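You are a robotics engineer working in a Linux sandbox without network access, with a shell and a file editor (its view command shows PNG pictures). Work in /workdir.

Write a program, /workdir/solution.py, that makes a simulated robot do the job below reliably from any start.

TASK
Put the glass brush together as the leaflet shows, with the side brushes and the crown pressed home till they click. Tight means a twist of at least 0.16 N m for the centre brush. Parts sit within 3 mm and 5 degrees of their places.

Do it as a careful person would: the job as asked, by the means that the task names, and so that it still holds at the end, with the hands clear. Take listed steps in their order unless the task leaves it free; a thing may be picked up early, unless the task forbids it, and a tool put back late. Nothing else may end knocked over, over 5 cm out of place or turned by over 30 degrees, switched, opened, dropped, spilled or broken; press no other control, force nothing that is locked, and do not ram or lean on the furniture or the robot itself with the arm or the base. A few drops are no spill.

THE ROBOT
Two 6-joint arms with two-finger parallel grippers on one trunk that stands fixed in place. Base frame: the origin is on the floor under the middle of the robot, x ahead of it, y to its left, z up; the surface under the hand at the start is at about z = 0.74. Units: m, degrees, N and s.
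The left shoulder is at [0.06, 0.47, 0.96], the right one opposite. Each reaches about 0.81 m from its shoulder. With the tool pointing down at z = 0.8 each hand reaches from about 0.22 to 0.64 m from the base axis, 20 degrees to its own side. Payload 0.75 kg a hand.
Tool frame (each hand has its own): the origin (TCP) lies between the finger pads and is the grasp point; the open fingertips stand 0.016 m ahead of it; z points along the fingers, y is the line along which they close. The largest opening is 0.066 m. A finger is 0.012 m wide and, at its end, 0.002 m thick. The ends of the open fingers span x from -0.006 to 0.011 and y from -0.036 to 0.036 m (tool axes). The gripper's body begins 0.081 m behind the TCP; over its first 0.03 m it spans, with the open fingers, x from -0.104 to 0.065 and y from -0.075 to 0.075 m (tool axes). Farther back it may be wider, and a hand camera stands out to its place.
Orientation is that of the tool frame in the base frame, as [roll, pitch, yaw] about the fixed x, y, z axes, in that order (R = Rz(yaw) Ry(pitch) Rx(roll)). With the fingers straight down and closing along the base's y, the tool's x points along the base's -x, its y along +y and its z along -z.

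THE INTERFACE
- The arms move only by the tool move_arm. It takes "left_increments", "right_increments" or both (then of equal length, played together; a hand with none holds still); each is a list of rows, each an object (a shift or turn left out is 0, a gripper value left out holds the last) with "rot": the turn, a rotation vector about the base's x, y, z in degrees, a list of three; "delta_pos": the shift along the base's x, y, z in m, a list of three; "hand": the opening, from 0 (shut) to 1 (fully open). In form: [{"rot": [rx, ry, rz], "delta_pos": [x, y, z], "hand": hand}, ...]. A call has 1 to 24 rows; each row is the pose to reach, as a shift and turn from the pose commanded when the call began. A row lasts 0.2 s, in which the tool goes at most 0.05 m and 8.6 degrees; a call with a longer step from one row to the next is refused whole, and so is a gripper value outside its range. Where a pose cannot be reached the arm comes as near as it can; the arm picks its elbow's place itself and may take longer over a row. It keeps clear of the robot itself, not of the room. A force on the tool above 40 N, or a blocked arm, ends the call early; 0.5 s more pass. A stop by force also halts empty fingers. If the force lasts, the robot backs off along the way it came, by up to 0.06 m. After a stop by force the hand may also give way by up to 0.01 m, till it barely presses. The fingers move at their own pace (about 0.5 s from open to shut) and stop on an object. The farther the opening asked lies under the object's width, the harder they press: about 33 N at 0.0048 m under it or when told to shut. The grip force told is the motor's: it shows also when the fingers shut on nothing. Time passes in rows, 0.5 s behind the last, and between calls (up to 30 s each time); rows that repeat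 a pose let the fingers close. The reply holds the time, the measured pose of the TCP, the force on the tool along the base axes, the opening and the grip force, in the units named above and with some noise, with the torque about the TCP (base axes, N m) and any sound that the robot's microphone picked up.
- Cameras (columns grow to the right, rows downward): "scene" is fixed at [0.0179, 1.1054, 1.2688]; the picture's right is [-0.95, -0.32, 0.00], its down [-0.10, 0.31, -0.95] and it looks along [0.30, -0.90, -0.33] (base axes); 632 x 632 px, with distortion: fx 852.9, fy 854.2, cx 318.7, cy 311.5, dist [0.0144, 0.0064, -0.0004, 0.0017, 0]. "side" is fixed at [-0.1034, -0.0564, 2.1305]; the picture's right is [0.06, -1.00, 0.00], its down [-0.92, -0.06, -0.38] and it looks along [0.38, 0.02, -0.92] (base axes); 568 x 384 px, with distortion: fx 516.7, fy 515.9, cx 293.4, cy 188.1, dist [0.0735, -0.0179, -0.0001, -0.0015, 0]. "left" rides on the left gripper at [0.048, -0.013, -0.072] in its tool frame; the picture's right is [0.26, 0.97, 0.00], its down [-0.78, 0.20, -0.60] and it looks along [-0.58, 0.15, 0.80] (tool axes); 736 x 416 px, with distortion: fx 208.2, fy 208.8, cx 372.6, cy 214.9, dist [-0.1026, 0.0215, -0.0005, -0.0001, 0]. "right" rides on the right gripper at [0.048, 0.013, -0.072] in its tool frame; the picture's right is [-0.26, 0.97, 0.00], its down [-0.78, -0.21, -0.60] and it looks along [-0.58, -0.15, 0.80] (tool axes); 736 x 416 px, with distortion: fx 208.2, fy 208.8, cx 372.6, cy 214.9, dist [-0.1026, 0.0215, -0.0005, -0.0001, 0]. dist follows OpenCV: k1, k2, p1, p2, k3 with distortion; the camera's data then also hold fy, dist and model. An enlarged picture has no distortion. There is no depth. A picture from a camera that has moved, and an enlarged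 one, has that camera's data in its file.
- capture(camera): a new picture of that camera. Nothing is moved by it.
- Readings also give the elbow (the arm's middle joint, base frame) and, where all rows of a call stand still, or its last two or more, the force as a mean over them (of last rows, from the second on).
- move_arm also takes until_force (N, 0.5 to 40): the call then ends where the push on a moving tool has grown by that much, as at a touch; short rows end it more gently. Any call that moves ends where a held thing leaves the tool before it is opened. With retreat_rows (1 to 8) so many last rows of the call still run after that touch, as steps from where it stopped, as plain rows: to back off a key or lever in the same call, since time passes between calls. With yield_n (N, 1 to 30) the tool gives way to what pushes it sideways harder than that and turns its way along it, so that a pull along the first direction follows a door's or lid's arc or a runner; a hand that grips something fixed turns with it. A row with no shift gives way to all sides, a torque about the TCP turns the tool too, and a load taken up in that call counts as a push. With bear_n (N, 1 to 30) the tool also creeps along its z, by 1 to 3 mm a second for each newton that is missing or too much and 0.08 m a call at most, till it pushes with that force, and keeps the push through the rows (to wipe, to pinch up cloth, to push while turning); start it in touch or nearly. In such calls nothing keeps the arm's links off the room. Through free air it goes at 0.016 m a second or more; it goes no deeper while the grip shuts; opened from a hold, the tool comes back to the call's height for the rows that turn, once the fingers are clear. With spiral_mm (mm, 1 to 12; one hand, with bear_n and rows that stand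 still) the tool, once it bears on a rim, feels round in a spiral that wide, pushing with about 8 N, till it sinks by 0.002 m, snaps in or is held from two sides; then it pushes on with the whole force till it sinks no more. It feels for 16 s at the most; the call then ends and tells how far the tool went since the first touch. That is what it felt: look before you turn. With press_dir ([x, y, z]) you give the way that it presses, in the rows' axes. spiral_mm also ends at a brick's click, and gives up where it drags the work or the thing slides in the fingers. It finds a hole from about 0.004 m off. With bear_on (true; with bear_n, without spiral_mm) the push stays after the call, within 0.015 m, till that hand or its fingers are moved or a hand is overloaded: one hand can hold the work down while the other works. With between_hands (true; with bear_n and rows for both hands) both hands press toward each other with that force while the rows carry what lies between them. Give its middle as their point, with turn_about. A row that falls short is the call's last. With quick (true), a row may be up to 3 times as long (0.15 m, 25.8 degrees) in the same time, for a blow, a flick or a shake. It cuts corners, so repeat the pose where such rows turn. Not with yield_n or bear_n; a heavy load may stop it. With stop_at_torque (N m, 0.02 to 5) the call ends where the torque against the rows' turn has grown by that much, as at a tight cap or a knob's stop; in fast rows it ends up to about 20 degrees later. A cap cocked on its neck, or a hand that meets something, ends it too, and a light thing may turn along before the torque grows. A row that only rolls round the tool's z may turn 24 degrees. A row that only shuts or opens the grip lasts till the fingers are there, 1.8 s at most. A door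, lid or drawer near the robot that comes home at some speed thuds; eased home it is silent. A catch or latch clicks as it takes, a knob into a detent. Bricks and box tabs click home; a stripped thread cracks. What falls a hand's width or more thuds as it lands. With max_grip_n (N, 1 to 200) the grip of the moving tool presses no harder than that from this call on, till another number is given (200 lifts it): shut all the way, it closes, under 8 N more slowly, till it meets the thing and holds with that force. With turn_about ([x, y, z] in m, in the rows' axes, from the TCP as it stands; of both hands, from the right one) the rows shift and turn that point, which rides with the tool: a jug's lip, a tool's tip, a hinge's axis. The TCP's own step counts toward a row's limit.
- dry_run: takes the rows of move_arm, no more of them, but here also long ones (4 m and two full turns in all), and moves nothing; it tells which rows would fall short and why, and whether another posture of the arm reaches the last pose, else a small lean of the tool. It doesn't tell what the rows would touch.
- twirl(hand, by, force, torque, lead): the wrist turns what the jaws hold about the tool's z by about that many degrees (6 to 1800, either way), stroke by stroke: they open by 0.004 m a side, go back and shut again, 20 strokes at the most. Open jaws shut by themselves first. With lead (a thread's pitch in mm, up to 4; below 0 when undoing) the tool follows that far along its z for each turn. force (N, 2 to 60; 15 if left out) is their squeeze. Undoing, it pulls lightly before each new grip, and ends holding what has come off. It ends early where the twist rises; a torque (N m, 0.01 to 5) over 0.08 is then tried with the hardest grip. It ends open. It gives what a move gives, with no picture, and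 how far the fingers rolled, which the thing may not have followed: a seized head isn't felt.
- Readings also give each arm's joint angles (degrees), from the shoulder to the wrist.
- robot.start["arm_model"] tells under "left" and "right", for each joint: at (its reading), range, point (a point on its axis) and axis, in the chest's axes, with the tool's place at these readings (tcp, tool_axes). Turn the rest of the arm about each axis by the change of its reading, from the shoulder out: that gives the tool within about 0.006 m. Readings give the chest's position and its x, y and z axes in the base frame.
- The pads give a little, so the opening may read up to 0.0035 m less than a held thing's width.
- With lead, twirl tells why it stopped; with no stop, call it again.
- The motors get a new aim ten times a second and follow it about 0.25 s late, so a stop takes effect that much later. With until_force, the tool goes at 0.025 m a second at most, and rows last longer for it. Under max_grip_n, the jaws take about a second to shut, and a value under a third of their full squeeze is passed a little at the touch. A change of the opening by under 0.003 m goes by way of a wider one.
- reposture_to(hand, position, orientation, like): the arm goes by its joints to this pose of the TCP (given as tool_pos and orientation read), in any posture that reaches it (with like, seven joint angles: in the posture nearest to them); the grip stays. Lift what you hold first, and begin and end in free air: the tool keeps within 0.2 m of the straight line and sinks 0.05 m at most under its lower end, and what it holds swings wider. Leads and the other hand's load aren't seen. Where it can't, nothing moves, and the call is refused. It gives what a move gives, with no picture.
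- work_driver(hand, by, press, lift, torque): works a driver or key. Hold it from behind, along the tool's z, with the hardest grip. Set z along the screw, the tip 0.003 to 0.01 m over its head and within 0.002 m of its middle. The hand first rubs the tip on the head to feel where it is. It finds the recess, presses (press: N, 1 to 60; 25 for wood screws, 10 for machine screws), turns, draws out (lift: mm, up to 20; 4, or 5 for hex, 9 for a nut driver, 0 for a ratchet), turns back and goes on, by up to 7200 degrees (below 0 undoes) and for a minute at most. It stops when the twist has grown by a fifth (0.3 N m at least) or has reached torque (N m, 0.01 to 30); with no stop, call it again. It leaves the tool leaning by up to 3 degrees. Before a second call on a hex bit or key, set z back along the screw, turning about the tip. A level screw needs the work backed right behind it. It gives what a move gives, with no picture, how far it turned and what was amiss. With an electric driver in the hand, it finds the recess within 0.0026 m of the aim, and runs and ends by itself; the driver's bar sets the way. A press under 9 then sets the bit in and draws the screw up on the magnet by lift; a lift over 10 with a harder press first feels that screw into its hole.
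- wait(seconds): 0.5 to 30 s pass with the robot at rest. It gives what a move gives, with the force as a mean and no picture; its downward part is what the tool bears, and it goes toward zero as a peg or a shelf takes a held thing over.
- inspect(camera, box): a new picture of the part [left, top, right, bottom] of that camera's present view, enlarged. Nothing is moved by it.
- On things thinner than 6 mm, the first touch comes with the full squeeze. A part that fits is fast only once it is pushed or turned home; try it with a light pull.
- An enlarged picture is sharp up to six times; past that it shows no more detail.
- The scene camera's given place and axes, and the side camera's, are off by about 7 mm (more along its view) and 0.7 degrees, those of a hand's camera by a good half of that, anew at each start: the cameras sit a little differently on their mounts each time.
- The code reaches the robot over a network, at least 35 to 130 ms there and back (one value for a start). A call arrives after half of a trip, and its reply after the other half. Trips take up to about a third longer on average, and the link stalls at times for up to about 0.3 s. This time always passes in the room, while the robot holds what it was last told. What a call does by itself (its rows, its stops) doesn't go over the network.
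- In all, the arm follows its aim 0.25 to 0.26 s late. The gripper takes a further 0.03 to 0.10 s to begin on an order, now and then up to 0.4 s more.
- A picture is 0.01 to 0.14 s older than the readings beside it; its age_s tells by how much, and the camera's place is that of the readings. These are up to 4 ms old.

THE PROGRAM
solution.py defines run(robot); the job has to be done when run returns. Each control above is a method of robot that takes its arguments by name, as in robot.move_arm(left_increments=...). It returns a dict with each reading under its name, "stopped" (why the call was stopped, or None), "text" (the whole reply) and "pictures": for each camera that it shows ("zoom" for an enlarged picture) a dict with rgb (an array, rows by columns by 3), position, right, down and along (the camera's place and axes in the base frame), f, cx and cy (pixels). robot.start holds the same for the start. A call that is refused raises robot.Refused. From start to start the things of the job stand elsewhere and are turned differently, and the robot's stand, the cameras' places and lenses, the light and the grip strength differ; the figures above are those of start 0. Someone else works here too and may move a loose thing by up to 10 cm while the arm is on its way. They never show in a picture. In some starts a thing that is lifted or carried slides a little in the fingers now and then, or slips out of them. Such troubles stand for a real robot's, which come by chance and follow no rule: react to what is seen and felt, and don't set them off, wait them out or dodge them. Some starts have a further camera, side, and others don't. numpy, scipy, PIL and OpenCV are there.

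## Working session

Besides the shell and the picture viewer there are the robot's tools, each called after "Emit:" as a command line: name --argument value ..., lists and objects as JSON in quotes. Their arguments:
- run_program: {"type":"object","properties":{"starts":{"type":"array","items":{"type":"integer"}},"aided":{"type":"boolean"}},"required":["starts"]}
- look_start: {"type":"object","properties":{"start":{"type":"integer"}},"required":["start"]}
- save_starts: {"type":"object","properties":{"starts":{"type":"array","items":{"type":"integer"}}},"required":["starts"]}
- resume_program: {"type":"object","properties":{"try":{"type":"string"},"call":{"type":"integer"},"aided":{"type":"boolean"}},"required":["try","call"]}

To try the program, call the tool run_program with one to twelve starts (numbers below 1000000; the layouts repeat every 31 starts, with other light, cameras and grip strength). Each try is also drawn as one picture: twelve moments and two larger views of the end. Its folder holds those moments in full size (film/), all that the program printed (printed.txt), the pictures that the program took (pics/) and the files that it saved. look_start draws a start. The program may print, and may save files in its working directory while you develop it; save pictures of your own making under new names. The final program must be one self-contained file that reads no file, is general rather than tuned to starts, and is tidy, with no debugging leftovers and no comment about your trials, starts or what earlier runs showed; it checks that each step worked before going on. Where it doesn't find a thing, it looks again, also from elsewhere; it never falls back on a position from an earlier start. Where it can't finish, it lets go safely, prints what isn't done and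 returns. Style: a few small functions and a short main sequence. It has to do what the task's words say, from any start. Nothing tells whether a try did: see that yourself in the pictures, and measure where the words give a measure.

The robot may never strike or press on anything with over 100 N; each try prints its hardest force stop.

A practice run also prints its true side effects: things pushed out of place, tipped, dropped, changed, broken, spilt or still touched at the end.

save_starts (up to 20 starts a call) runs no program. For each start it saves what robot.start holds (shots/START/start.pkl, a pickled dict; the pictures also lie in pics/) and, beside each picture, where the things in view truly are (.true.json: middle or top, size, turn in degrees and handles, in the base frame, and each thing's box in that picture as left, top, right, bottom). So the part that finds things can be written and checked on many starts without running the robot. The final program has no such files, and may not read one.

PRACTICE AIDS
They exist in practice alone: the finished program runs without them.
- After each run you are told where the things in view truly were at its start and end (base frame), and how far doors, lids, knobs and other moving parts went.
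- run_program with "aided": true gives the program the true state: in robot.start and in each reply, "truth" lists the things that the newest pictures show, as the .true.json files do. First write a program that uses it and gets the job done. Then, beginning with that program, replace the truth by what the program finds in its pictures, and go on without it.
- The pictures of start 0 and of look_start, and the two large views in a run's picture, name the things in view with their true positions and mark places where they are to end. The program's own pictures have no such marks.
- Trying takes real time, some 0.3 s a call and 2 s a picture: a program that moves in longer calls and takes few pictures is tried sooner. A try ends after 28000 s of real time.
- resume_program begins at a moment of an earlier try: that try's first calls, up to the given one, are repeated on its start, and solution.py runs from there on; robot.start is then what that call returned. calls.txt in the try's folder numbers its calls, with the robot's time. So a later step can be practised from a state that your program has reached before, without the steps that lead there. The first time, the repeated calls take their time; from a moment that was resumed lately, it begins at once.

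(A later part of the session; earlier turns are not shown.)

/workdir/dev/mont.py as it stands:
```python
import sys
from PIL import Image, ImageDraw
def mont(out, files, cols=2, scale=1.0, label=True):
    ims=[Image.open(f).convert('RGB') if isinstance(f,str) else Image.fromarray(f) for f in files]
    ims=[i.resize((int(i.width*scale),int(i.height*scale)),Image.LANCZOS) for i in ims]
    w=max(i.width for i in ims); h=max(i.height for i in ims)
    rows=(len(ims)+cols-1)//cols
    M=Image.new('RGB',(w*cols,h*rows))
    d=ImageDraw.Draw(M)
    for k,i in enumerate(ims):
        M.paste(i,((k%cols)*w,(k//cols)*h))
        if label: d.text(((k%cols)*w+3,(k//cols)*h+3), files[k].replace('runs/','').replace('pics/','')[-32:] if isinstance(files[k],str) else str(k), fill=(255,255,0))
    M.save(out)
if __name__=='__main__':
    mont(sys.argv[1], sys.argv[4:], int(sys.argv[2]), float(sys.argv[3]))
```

View /tmp/a.png

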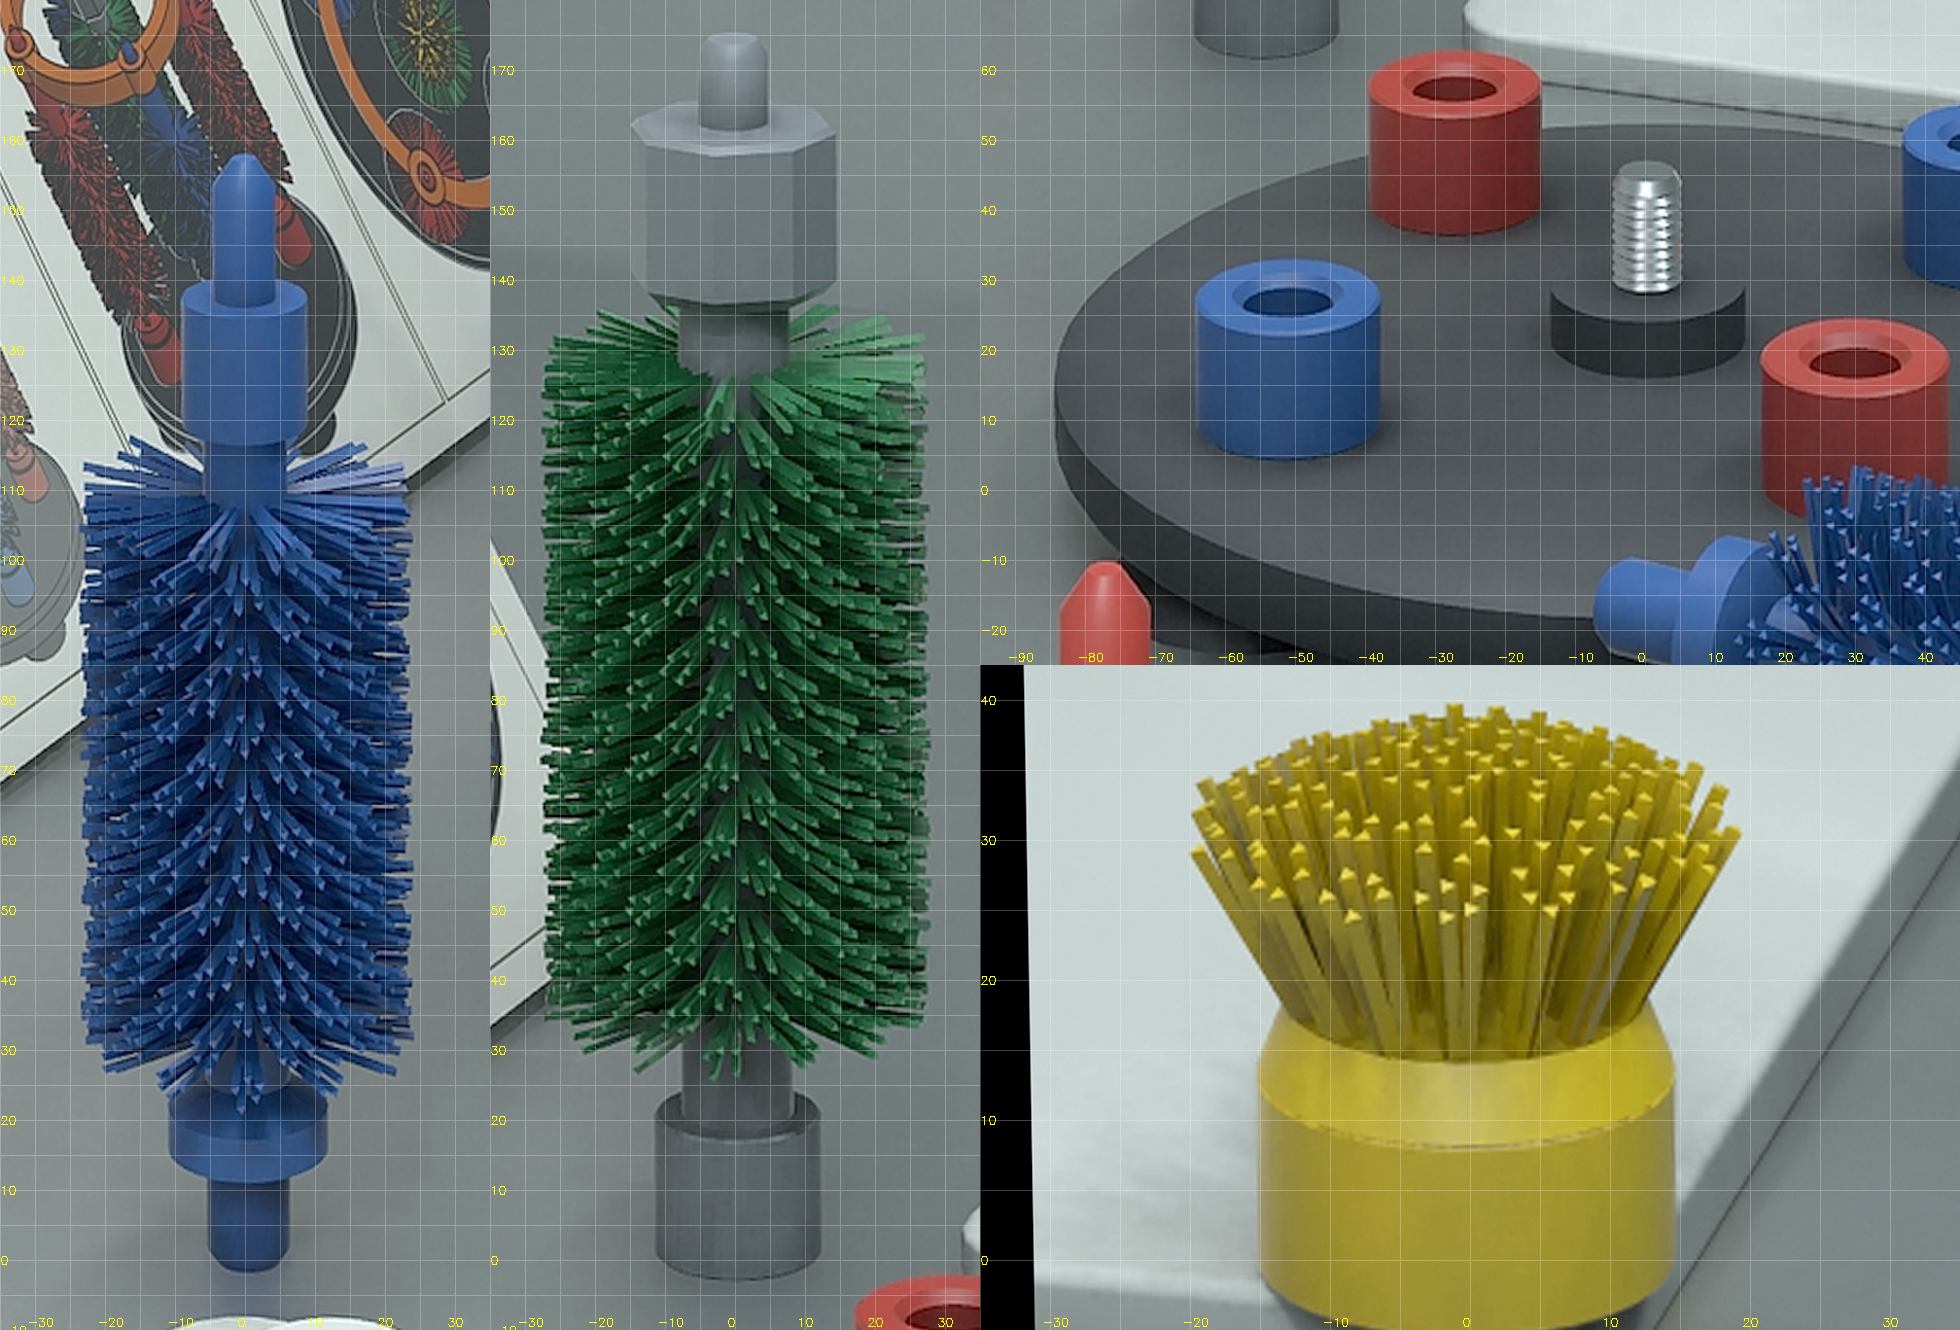

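```bash
cd /workdir; cat > dev/v1.py <<'E'
import numpy as np, cv2
from scipy.spatial.transform import Rotation as Rot
def unit(v):
    v=np.asarray(v,float); return v/(np.linalg.norm(v,axis=-1,keepdims=True)+1e-12)
def pose(R=None,p=(0,0,0)):
    T=np.eye(4); T[:3,3]=p
    if R is not None: T[:3,:3]=R
    return T
inv=np.linalg.inv
def apply(T,P): return np.asarray(P)@T[:3,:3].T+T[:3,3]
def twist(x): return pose(Rot.from_rotvec(x[3:]).as_matrix(),x[:3])
class View:
    def __init__(s,pic):
        s.rgb=pic['rgb']; s.T=pose(np.array([pic['right'],pic['down'],pic['along']]).T,pic['position'])
        s.T[:3,:3]=Rot.from_matrix(s.T[:3,:3]).as_matrix()
        s.f=np.array([pic['f'],pic.get('fy',pic['f'])]); s.c=np.array([pic['cx'],pic['cy']],float); s.dist=pic.get('dist')
        s.img=cv2.GaussianBlur(s.rgb.astype(np.float32),(0,0),0.8)
    def project(s,X):
        x=X[...,:2]/np.maximum(X[...,2:],1e-3)
        if s.dist is not None:
            r2=(x**2).sum(-1,keepdims=True); x=x*(1+s.dist[0]*r2+s.dist[1]*r2**2)
        return x*s.f+s.c
    def sample(s,q):
        return cv2.remap(s.img,q[...,0].astype(np.float32),q[...,1].astype(np.float32),cv2.INTER_LINEAR,borderMode=cv2.BORDER_REPLICATE)
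TINT=dict(red=(1,-.5,-.5),blue=(-.7,-.3,1),green=(-.6,1,-.4),yellow=(.5,.5,-1),orange=(1,0,-1),black=(-.33,-.33,-.33),grey=(.33,.33,.33))
def solid(colour,z0,z1,r0,r1=None,xy=(0,0),bore=0):
    return (colour,np.array([xy[0],xy[1],z0,z1,r0,r0 if r1 is None else r1,bore])/1000)
def hits(g,eye,d):
    x,y,z0,z1,r0,r1,bore=g
    dz=np.where(abs(d[:,2])<1e-9,1e-9,d[:,2])
    ta,tb=(z0-eye[2])/dz,(z1-eye[2])/dz
    t0,t1=np.maximum(np.minimum(ta,tb),0),np.maximum(ta,tb)
    k=(r1-r0)/(z1-z0); o=eye[:2]-(x,y); ro=r0+k*(eye[2]-z0); rd=k*dz
    a=(d[:,:2]**2).sum(1)-rd**2; b=d[:,:2]@o-ro*rd; c=o@o-ro**2
    F=lambda t:a*t*t+2*b*t+c
    root=np.sqrt(np.maximum(b*b-a*c,0)); te=(-b-root)/np.where(abs(a)<1e-12,1e-12,a)
    t=np.where(F(t0)<=0,t0,np.where((b*b>a*c)&(te>=t0)&(te<=t1),te,np.inf))
    if bore:
        rr=lambda t:np.linalg.norm(o+d[:,:2]*t[:,None],axis=1)
        t=np.where((rr(t0)<bore)&(rr(t1)<bore),np.inf,t)
    return np.where(t1>0,t,np.inf)
def outline(model,eye,step=0.002,eps=0.0004):
    P,Tg,K=[],[],[]
    for i,(col,g) in enumerate(model):
        x,y,z0,z1,r0,r1,bore=g
        for z,r in [(z0,r0),(z1,r1)]+([(z0,bore),(z1,bore)] if bore else []):
            a=np.linspace(0,2*np.pi,int(np.clip(2*np.pi*r/step,12,120)),endpoint=False)
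            P.append(np.c_[x+r*np.cos(a),y+r*np.sin(a),z+0*a]); Tg.append(np.c_[-np.sin(a),np.cos(a),0*a]); K+= [i]*len(a)
        o=eye[:2]-(x,y); c=(r0+(r1-r0)/(z1-z0)*(eye[2]-z0))/np.linalg.norm(o)
        if abs(c)<1:
            for a in np.arctan2(o[1],o[0])+np.array([-1,1])*np.arccos(c):
                A=np.array([x+r0*np.cos(a),y+r0*np.sin(a),z0]); B=np.array([x+r1*np.cos(a),y+r1*np.sin(a),z1])
                n=max(2,int((z1-z0)/step)); u=(np.arange(n)[:,None]+.5)/n
                P.append(A+u*(B-A)); Tg.append(np.tile(unit(B-A),(n,1))); K+=[i]*n
    P,Tg,K=np.vstack(P),np.vstack(Tg),np.array(K)
    N=unit(np.cross(Tg,P-eye))
    names=np.array([c for c,g in model]+[''])
    sides=[]
    for sg in (1,-1):
        t=np.array([hits(g,eye,P+sg*eps*N-eye) for c,g in model]+[np.full(len(P),9.)])
        sides.append((t.argmin(0),t.min(0)))
    (ia,ta),(ib,tb)=sides
    flip=(ia==K)&(ib!=K)
    N[flip]*=-1
    inner,outer,tout=np.where(flip,ia,ib),np.where(flip,ib,ia),np.where(flip,ta,tb)
    keep=(inner==K)&(names[outer]!=names[K])&(tout>1)
    return P[keep],N[keep],names[K[keep]],names[outer[keep]],K[keep]
def match(view,X,N,col,reach):
    q=view.project(X); n=view.project(X+1e-4*N)-q; scale=np.linalg.norm(n,axis=1)/1e-4; n=unit(n)
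    s=np.arange(-reach-3,reach+3.1,0.5)
    prof=np.einsum('ijk,ik->ij',view.sample(q[:,None]+s[None,:,None]*n[:,None]),np.array([TINT[c] for c in col]))
    g=(prof[:,:-6]+prof[:,1:-5]-prof[:,5:-1]-prof[:,6:])/2; s=s[3:-3]
    k=np.clip((g*np.exp(-.5*(s/reach)**2)).argmax(1),1,len(s)-2); i=np.arange(len(k))
    a,b,c=g[i,k-1],g[i,k],g[i,k+1]
    off=s[k]+0.5*np.clip(0.5*(a-c)/np.minimum(a-2*b+c,-1e-6),-1,1)
    h,w=view.rgb.shape[:2]
    ok=(q>3).all(1)&(q[:,0]<w-4)&(q[:,1]<h-4)&(X[:,2]>0.01)&(b>4)
    return q,n,off,np.where(ok,np.minimum(b/12,1),0),scale
def fit(view,model,C,reaches=(30,20,12,8,5,4,3,3)):
    for reach in reaches:
        P,N,col,out,K=outline(model,inv(C)[:3,3])
        q,n,off,w,scale=match(view,apply(C,P),N@C[:3,:3].T,col,reach)
        goal=q+n*off[:,None]
        for _ in range(4):
            r=((view.project(apply(C,P))-goal)*n).sum(1)
            J=np.array([(((view.project(apply(C@twist(e*1e-5),P))-goal)*n).sum(1)-r)/1e-5 for e in np.eye(6)]).T
            W=w/(1+(r/(reach/4))**2)**2
            C=C@twist(-np.linalg.solve(J.T@(J*W[:,None])+np.diag([1e3]*3+[10]*3),J.T@(W*r)))
    return C,dict(q=view.project(apply(C,P)),goal=goal,r=r,w=W,K=K,P=P,N=N,scale=scale)
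def draw(view,info,s=1):
    im=cv2.resize(view.rgb,None,fx=s,fy=s,interpolation=cv2.INTER_CUBIC)
    for q,w in zip(info['q'],info['w']):
        cv2.circle(im,tuple(int(round(((a+.5)*s-.5)*8)) for a in np.clip(q,-1e4,1e4)),8,(0,255,0) if w>.3 else (255,0,255),-1,cv2.LINE_AA,3)
    return im
def base_model(R=55,zt=38,zd=21,rs=12.5,rd=85,z0=10):
    return [solid('black',z0,zd,rd)]+[solid(c,zd,zt,rs,xy=(R*np.cos(a),R*np.sin(a))) for c,a in zip(['red','blue']*2,np.arange(4)*np.pi/2)]
E
cat > dev/t1.py <<'E'
import sys,pickle; sys.path.insert(0,'dev')
from v1 import *
from mont import mont
np.set_printoptions(precision=2,suppress=True,linewidth=150)
L=pickle.load(open('runs/003_start0/log.pkl','rb'))
Tb=pose(Rot.from_euler('z',-86+45,degrees=True).as_matrix(),(0.444,-0.076,0.74))
ims=[]
for l in L:
    if l['tag'][0]!='z': continue
    v=View(l['pic'])
    C,info=fit(v,base_model(),inv(v.T)@Tb,reaches=(50,40,30,20,12,8,5,4,3,3))
    Tc=Tb@inv(C)
    rd=l['read']; Tt=pose(Rot.from_euler('xyz',rd['right_orientation'],degrees=True).as_matrix(),rd['right_tool_pos'])
    E=Tc@inv(v.T)
    print(l['tag'],'cam',(Tc[:3,3]-v.T[:3,3])*1000,'tcp',((E@Tt)[:3,3]-Tt[:3,3])*1000,'rot',Rot.from_matrix(E[:3,:3]).as_rotvec(degrees=True),'rms',np.sqrt((info['w']*info['r']**2).sum()/info['w'].sum()).round(2),rd['right_joint angles'])
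    ims.append(draw(v,info))
mont('/tmp/a.png',ims,3,0.9)
E
python3 dev/t1.py
```

```text
z0 cam [84.31 74.23 16.49] tcp [62.58 54.14  3.5 ] rot [-10.37  17.5   -9.73] rms nan [49.2, 21.3, 0.0, 76.0, 0.0, 82.5, 4.2]
z1 cam [ 173.29  -47.32 -175.01] tcp [  85.89  -10.39 -147.59] rot [ 28.93  80.03 -15.59] rms 0.0 [49.4, 23.3, 0.0, 82.9, -0.1, 73.9, 4.4]
z2 cam [ 45.95 -28.84  -1.34] tcp [ 31.95 -14.95  -2.21] rot [7.67 8.13 6.43] rms 0.13 [47.4, 33.1, 0.0, 72.2, 0.0, 74.6, 2.3]
z3 cam [  73.19   21.62 -169.41] tcp [  37.43   34.47 -126.79] rot [ 6.17 46.33 -8.79] rms 0.0 [45.9, 27.7, 0.0, 71.5, -0.1, 80.9, -89.4]
z4 cam [-157.57  -40.14  -55.94] tcp [-98.67 -26.6  -71.64] rot [  9.53 -40.84   0.53] rms 0.06 [45.2, 48.5, 0.0, 30.6, 2.4, 101.4, -175.3]
z5 cam [-195.01  -57.5  -163.43] tcp [ -94.39  -27.23 -136.27] rot [ 22.14 -73.18  -0.45] rms 0.0 [46.6, 35.6, 0.0, 65.3, -0.8, 67.7, -175.5]
z6 cam [ 95.21  83.83 -59.49] tcp [ 41.01  54.62 -46.72] rot [-12.31  34.84  27.45] rms 0.0 [46.0, 18.0, 0.0, 109.5, -10.4, 6.7, -168.8]
z7 cam [162.04 123.77 -93.09] tcp [ 79.05  77.93 -77.75] rot [-31.54  59.47   7.07] rms 0.08 [43.7, 15.9, 0.0, 127.7, -6.1, -26.7, -174.8]
z8 cam [  75.63  -85.81 -167.38] tcp [  72.44  -61.51 -133.84] rot [ 47.25  53.94 -34.59] rms 0.0 [42.3, 15.9, 0.0, 135.5, -6.3, -48.7, -174.1]/workdir/dev/t1.py:15: RuntimeWarning: invalid value encountered in scalar divide
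  print(l['tag'],'cam',(Tc[:3,3]-v.T[:3,3])*1000,'tcp',((E@Tt)[:3,3]-Tt[:3,3])*1000,'rot',Rot.from_matrix(E[:3,:3]).as_rotvec(degrees=True),'rms',np.sqrt((info['w']*info['r']**2).sum()/info['w'].sum()).round(2),rd['right_joint angles'])
```

View /tmp/a.png

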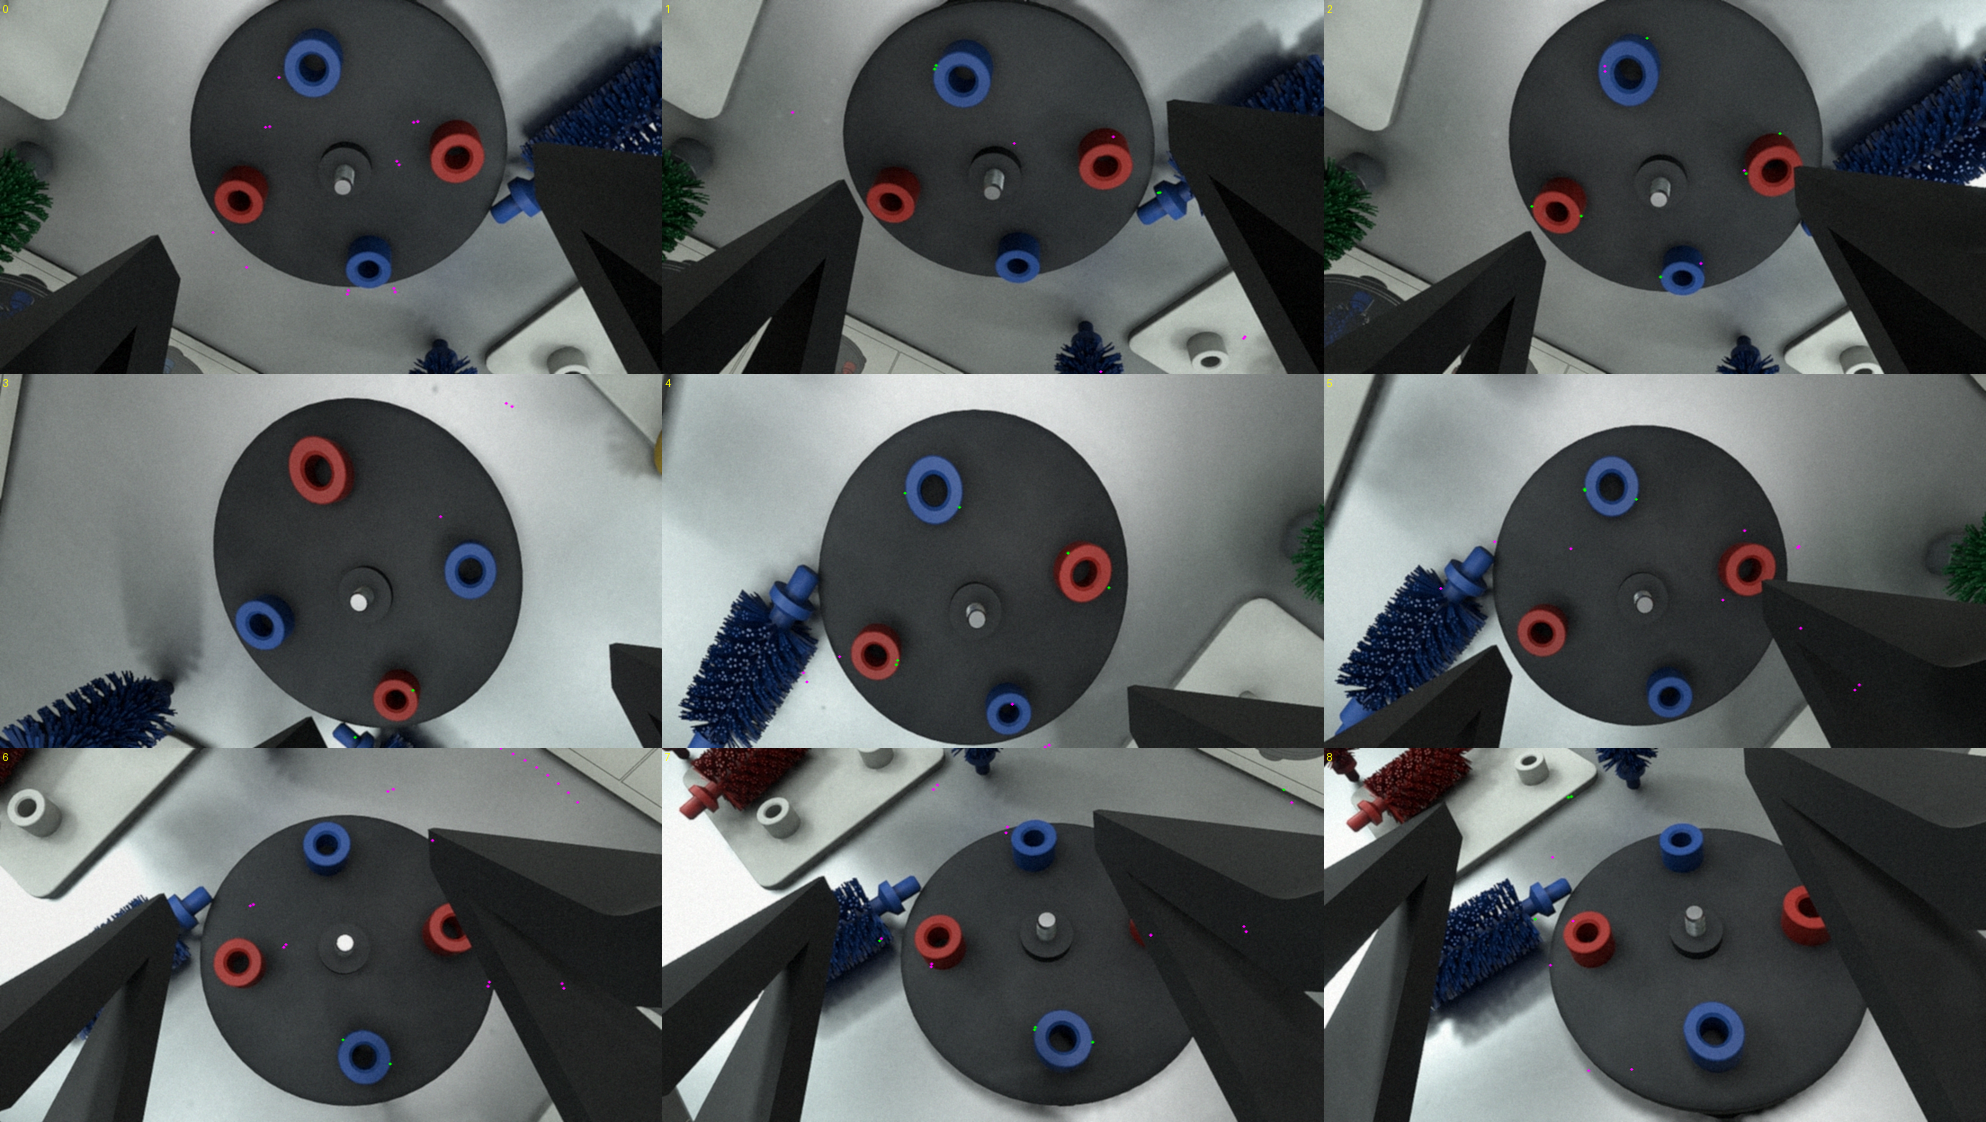

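```bash
cd /workdir; cat > /tmp/d.py <<'E'
import sys; sys.path.insert(0,'dev')
from v1 import *
m=base_model()
eye=np.array([0.05,0.02,0.25])
P,N,c,o,K=outline(m,eye); print(len(P),np.bincount(K))
print(hits(m[0][1],eye,np.array([[0,0,0.021],[0.08,0,0.021],[0.09,0,0.021]])-eye))
E
python3 /tmp/d.py
```

```text
13 [0 5 3 3 2]
[ 1.  1. inf]
```

```bash
cd /workdir; sed -i 's/np.where(flip,ta,tb)/np.where(flip,tb,ta)/; s/(tout>1)/(tout>0.99)/' dev/v1.py; python3 dev/t1.py
```

```text
z0 cam [-3.42  4.56  2.58] tcp [0.11 4.5  4.82] rot [-2.3  -4.09  3.52] rms 0.31 [49.2, 21.3, 0.0, 76.0, 0.0, 82.5, 4.2]
z1 cam [-4.85  3.57  1.83] tcp [-1.39  4.31  4.3 ] rot [-2.02 -4.25  4.1 ] rms 0.33 [49.4, 23.3, 0.0, 82.9, -0.1, 73.9, 4.4]
z2 cam [-4.81  3.83  1.94] tcp [-1.39  4.03  4.19] rot [-2.38 -4.18  4.01] rms 0.3 [47.4, 33.1, 0.0, 72.2, 0.0, 74.6, 2.3]
z3 cam [11.75 11.06  9.88] tcp [11.15  4.31  6.49] rot [-3.   -2.96  6.44] rms 0.4 [45.9, 27.7, 0.0, 71.5, -0.1, 80.9, -89.4]
z4 cam [-17.65   3.51  10.35] tcp [-7.4   0.78  5.28] rot [-0.44 -7.12  2.93] rms 0.47 [45.2, 48.5, 0.0, 30.6, 2.4, 101.4, -175.3]
z5 cam [-14.05   6.43  10.39] tcp [-3.51  2.99  7.43] rot [-0.83 -6.54  4.67] rms 0.42 [46.6, 35.6, 0.0, 65.3, -0.8, 67.7, -175.5]
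z6 cam [-9.04 24.67 11.46] tcp [-6.22 19.33 10.47] rot [-4.02 -3.31  6.37] rms 0.4 [46.0, 18.0, 0.0, 109.5, -10.4, 6.7, -168.8]
z7 cam [-78.09  22.14 -34.92] tcp [-56.2   21.69 -25.98] rot [ -1.86 -19.39   3.59] rms 0.46 [43.7, 15.9, 0.0, 127.7, -6.1, -26.7, -174.8]
z8 cam [-23.7   11.8    4.56] tcp [-24.27  13.92   6.2 ] rot [-0.96 -4.92  6.04] rms 0.44 [42.3, 15.9, 0.0, 135.5, -6.3, -48.7, -174.1]
```

View /tmp/a.png

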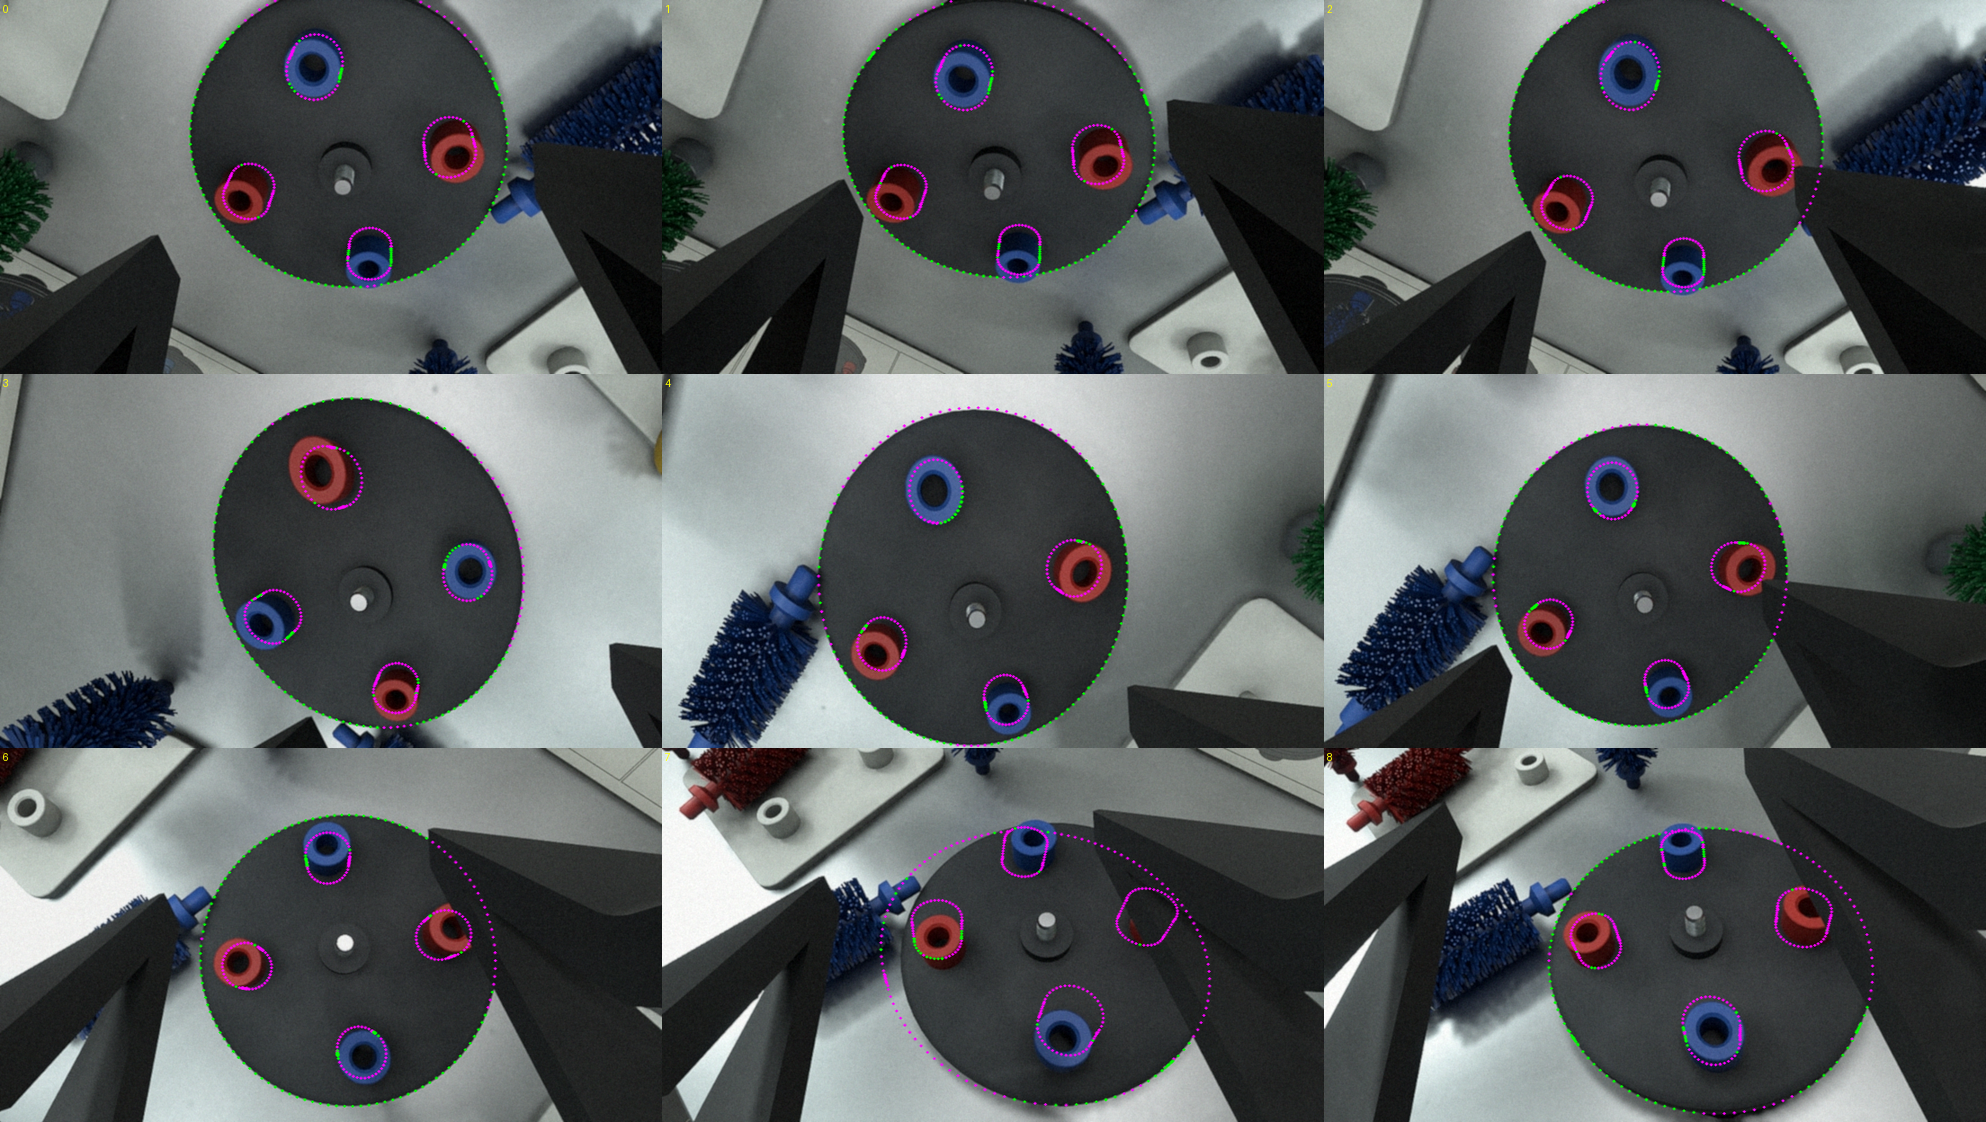

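```bash
cd /workdir; cat > dev/geo.py <<'E'
import sys; sys.path.insert(0,'dev')
from v1 import *
from scipy.spatial import cKDTree
def refine(views,Cs,make,par,free,reaches=(10,8,6,5,4,3,3,3),fit=fit):
    par=dict(par)
    for reach in reaches:
        A=np.eye(len(free))*1.0; b=np.zeros(len(free)); tot=0; ss=0;n=0
        for i,v in enumerate(views):
            Cs[i],I=fit(v,make(**par),Cs[i],reaches=(reach,reach))
            C=Cs[i]; P,N=I['P'],I['N']; eye=inv(C)[:3,3]
            q=v.project(apply(C,P)); nn=unit(v.project(apply(C,P+1e-4*N))-q)
            r=((q-I['goal'])*nn).sum(1); W=I['w']
            J=np.array([((v.project(apply(C@twist(e*1e-5),P))-q)*nn).sum(1)/1e-5 for e in np.eye(6)]).T
            G=[]
            for k in free:
                p2=dict(par); p2[k]+=0.1
                P2=outline(make(**p2),eye)[0]; d,j=cKDTree(P2).query(P)
                g=((v.project(apply(C,P2[j]))-q)*nn).sum(1)/0.1; G.append(np.where(d<0.0005,g,0))
            G=np.array(G).T
            H=np.linalg.pinv(J.T@(J*W[:,None])+np.diag([1e3]*3+[10]*3))
            G2=G-J@(H@(J.T@(G*W[:,None])))
            A+=G2.T@(G2*W[:,None]); b+=G2.T@(W*r); tot+=W.sum(); ss+=(W*r*r).sum(); n+=len(W)
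        d=-np.linalg.solve(A,b)
        for k,x in zip(free,d): par[k]+=x
        print({k:round(float(par[k]),2) for k in free},'inl',round(tot/n,2),'rms',round(np.sqrt(ss/tot),2))
    return par
E
cat > dev/t1.py <<'E'
import sys,pickle; sys.path.insert(0,'dev')
from geo import *
from mont import mont
np.set_printoptions(precision=2,suppress=True,linewidth=150)
L=[l for l in pickle.load(open('runs/003_start0/log.pkl','rb')) if l['tag'][0]=='z']
L2=pickle.load(open('runs/004_start0/log.pkl','rb'))[:1]
Tb=pose(Rot.from_euler('z',-86+45,degrees=True).as_matrix(),(0.444,-0.076,0.74))
par=dict(R=58,zt=37,zd=21,rs=12.5,rd=85,z0=11)
V=[View(l['pic']) for l in L+L2]
E0=pose(None,(0.42,-0.1,0.9))@pose(Rot.from_rotvec([-2,-4,4],degrees=True).as_matrix())@pose(None,(-0.42,0.1,-0.9))
Cs=[fit(v,base_model(**par),inv((E0 if i<9 else np.eye(4))@v.T)@Tb,reaches=(50,40,30,20,12,8))[0] for i,v in enumerate(V)]
par=refine(V,Cs,base_model,par,['R','zt','rs','z0'])
ims=[]
for l,v,C in zip(L+L2,V,Cs):
    C,info=fit(v,base_model(**par),C,reaches=(3,3))
    Tc=Tb@inv(C)
    rd=l['read']; Tt=pose(Rot.from_euler('xyz',rd['right_orientation'],degrees=True).as_matrix(),rd['right_tool_pos'])
    E=Tc@inv(v.T)
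    print(l['tag'],'cam',(Tc[:3,3]-v.T[:3,3])*1000,'tcp',((E@Tt)[:3,3]-Tt[:3,3])*1000,'rot',Rot.from_matrix(E[:3,:3]).as_rotvec(degrees=True),'rms',np.sqrt((info['w']*info['r']**2).sum()/info['w'].sum()).round(2),rd['right_joint angles'])
    ims.append(draw(v,info))
mont('/tmp/a.png',[ims[i] for i in (2,3,8,9)],2,0.9)
E
python3 dev/t1.py
```

```text
{'R': 58.44, 'zt': 37.85, 'rs': 12.83, 'z0': 10.86} inl 0.51 rms 1.05
{'R': 58.59, 'zt': 38.58, 'rs': 12.95, 'z0': 10.53} inl 0.56 rms 0.76
{'R': 58.68, 'zt': 38.84, 'rs': 13.0, 'z0': 9.99} inl 0.56 rms 0.56
{'R': 58.73, 'zt': 38.92, 'rs': 13.03, 'z0': 9.5} inl 0.54 rms 0.49
{'R': 58.76, 'zt': 38.91, 'rs': 13.04, 'z0': 8.81} inl 0.5 rms 0.43
{'R': 58.78, 'zt': 38.87, 'rs': 13.05, 'z0': 8.43} inl 0.44 rms 0.36
{'R': 58.79, 'zt': 38.84, 'rs': 13.06, 'z0': 8.12} inl 0.45 rms 0.36
{'R': 58.81, 'zt': 38.84, 'rs': 13.07, 'z0': 7.82} inl 0.45 rms 0.36
z0 cam [-9.9  -2.76 -2.48] tcp [-5.23 -0.89  1.28] rot [-1.42 -5.47  4.48] rms 0.42 [49.2, 21.3, 0.0, 76.0, 0.0, 82.5, 4.2]
z1 cam [-8.79 -3.16 -2.95] tcp [-4.55 -0.38  0.85] rot [-1.12 -5.39  5.19] rms 0.42 [49.4, 23.3, 0.0, 82.9, -0.1, 73.9, 4.4]
z2 cam [-8.13 -2.03 -1.66] tcp [-4.04  0.31  1.86] rot [-1.39 -5.23  5.1 ] rms 0.41 [47.4, 33.1, 0.0, 72.2, 0.0, 74.6, 2.3]
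z3 cam [-2.21  3.16  5.31] tcp [ 1.38 -0.67  2.05] rot [-1.54 -5.27  4.49] rms 0.39 [45.9, 27.7, 0.0, 71.5, -0.1, 80.9, -89.4]
z4 cam [ 0.03 18.36  4.33] tcp [ 6.12 12.02  2.66] rot [-3.09 -3.8   3.2 ] rms 0.33 [45.2, 48.5, 0.0, 30.6, 2.4, 101.4, -175.3]
z5 cam [-4.04 18.6   6.39] tcp [ 3.45 11.45  5.13] rot [-3.31 -4.32  4.84] rms 0.31 [46.6, 35.6, 0.0, 65.3, -0.8, 67.7, -175.5]
z6 cam [-19.84  15.98   8.31] tcp [-13.57  13.46   8.28] rot [-2.26 -5.7   6.12] rms 0.31 [46.0, 18.0, 0.0, 109.5, -10.4, 6.7, -168.8]
z7 cam [-74.04 -18.38 -99.17] tcp [-38.96  -7.65 -70.28] rot [ 21.11 -17.42 -19.16] rms 0.47 [43.7, 15.9, 0.0, 127.7, -6.1, -26.7, -174.8]
z8 cam [-27.67 -25.64 -68.33] tcp [-17.27 -14.91 -49.18] rot [ 11.78 -10.96  -0.26] rms 0.31 [42.3, 15.9, 0.0, 135.5, -6.3, -48.7, -174.1]
brush base cam [ 0.   25.43 11.32] tcp [-12.97  23.19   9.18] rot [ 0.14 -0.22 -0.62] rms 0.24 [56.2, 5.6, 0.0, 74.4, 0.2, 102.0, 56.1]
```

View /tmp/a.png

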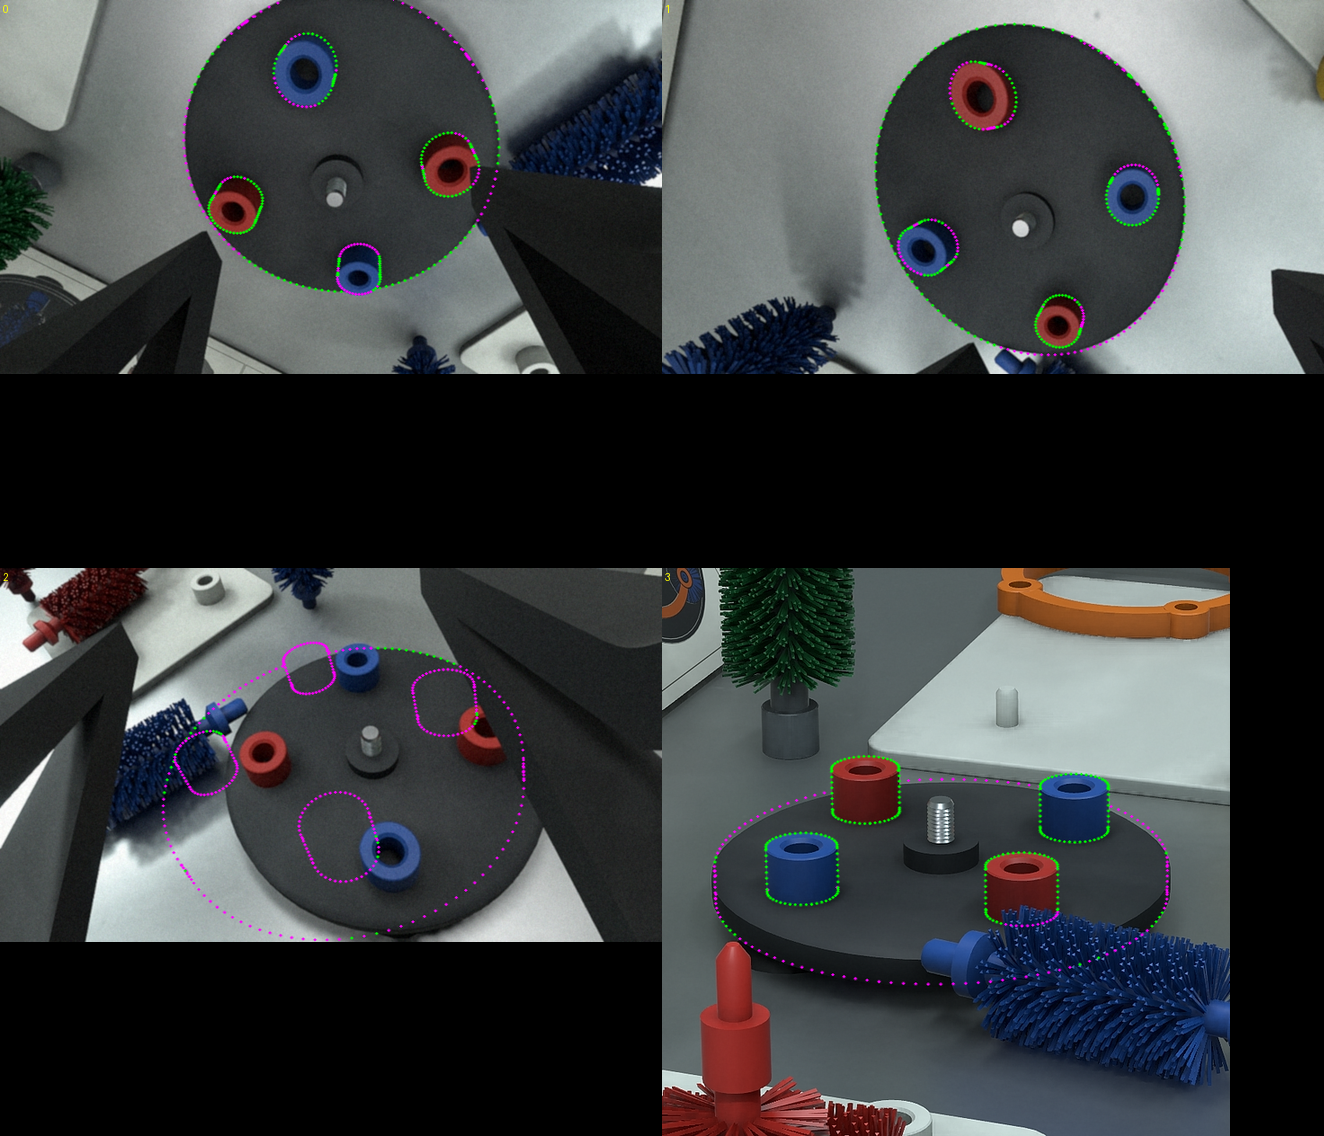

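```bash
cd /workdir; cat >> dev/v1.py <<'E'
def base_model(R=58,zt=38,zd=21,zr=18,rs=12.5,rd=85,r2=80,z0=10,ch=0.5):
    m=[solid('black',z0,zr,rd),solid('black',zr,zd,rd,r2)]
    for c,a in zip(['red','blue']*2,np.arange(4)*np.pi/2):
        xy=(R*np.cos(a),R*np.sin(a)); m+=[solid(c,zd,zt,rs,xy=xy)]
    return m
E
sed -i "s/^par=dict.*/par=dict(R=58,zt=38,zd=21,zr=18,rs=12.8,rd=85,r2=75,z0=10)/; s/\['R','zt','rs','z0'\]/['R','zt','rs','z0','zr']/" dev/t1.py
sed -i "s/^Cs=\[fit.*/Cs=[fit(v,base_model(**par),inv((E0 if i<9 else np.eye(4))@v.T)@Tb,reaches=(70,60,50,40,30,20,12,8))[0] for i,v in enumerate(V)]/; s/(2,3,8,9)/(2,3,6,9)/" dev/t1.py
python3 dev/t1.py
```

```text
{'R': 58.17, 'zt': 38.36, 'rs': 12.94, 'z0': 9.57, 'zr': 17.89} inl 0.73 rms 0.62
{'R': 58.16, 'zt': 38.37, 'rs': 12.97, 'z0': 9.4, 'zr': 17.73} inl 0.77 rms 0.4
{'R': 58.14, 'zt': 38.38, 'rs': 12.96, 'z0': 9.38, 'zr': 17.62} inl 0.75 rms 0.33
{'R': 58.13, 'zt': 38.39, 'rs': 12.96, 'z0': 9.4, 'zr': 17.57} inl 0.74 rms 0.3
{'R': 58.13, 'zt': 38.39, 'rs': 12.96, 'z0': 9.43, 'zr': 17.55} inl 0.71 rms 0.27
{'R': 58.12, 'zt': 38.39, 'rs': 12.96, 'z0': 9.45, 'zr': 17.53} inl 0.66 rms 0.24
{'R': 58.12, 'zt': 38.38, 'rs': 12.97, 'z0': 9.46, 'zr': 17.52} inl 0.66 rms 0.24
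{'R': 58.12, 'zt': 38.38, 'rs': 12.97, 'z0': 9.47, 'zr': 17.51} inl 0.66 rms 0.24
z0 cam [-3.71  1.73 -1.77] tcp [-0.32  2.64  0.73] rot [-2.18 -4.38  4.54] rms 0.21 [49.2, 21.3, 0.0, 76.0, 0.0, 82.5, 4.2]
z1 cam [-3.45  1.31 -1.48] tcp [-0.53  2.89  0.95] rot [-2.05 -4.25  5.23] rms 0.21 [49.4, 23.3, 0.0, 82.9, -0.1, 73.9, 4.4]
z2 cam [-3.77  1.61 -1.59] tcp [-0.89  2.86  0.68] rot [-2.24 -4.19  5.15] rms 0.21 [47.4, 33.1, 0.0, 72.2, 0.0, 74.6, 2.3]
z3 cam [1.86 8.24 4.88] tcp [4.26 2.98 1.25] rot [-2.54 -4.41  4.72] rms 0.23 [45.9, 27.7, 0.0, 71.5, -0.1, 80.9, -89.4]
z4 cam [-3.58 14.4   2.67] tcp [3.34 9.05 0.17] rot [-2.36 -4.5   3.1 ] rms 0.24 [45.2, 48.5, 0.0, 30.6, 2.4, 101.4, -175.3]
z5 cam [-6.49 15.48  4.16] tcp [1.75 9.28 2.44] rot [-2.67 -4.87  4.79] rms 0.25 [46.6, 35.6, 0.0, 65.3, -0.8, 67.7, -175.5]
z6 cam [-17.37  18.21   5.76] tcp [-11.87  14.96   5.47] rot [-2.72 -5.15  6.16] rms 0.24 [46.0, 18.0, 0.0, 109.5, -10.4, 6.7, -168.8]
z7 cam [-75.21   8.03 -97.47] tcp [-35.59  10.03 -71.72] rot [ 17.69 -17.74 -25.85] rms 0.46 [43.7, 15.9, 0.0, 127.7, -6.1, -26.7, -174.8]
z8 cam [-24.01  17.9    5.15] tcp [-24.31  18.41   5.45] rot [-2.3  -4.77  5.74] rms 0.23 [42.3, 15.9, 0.0, 135.5, -6.3, -48.7, -174.1]
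brush base cam [5.7  9.89 4.49] tcp [-7.49  7.62  2.33] rot [ 0.14 -0.22 -0.63] rms 0.29 [56.2, 5.6, 0.0, 74.4, 0.2, 102.0, 56.1]
```

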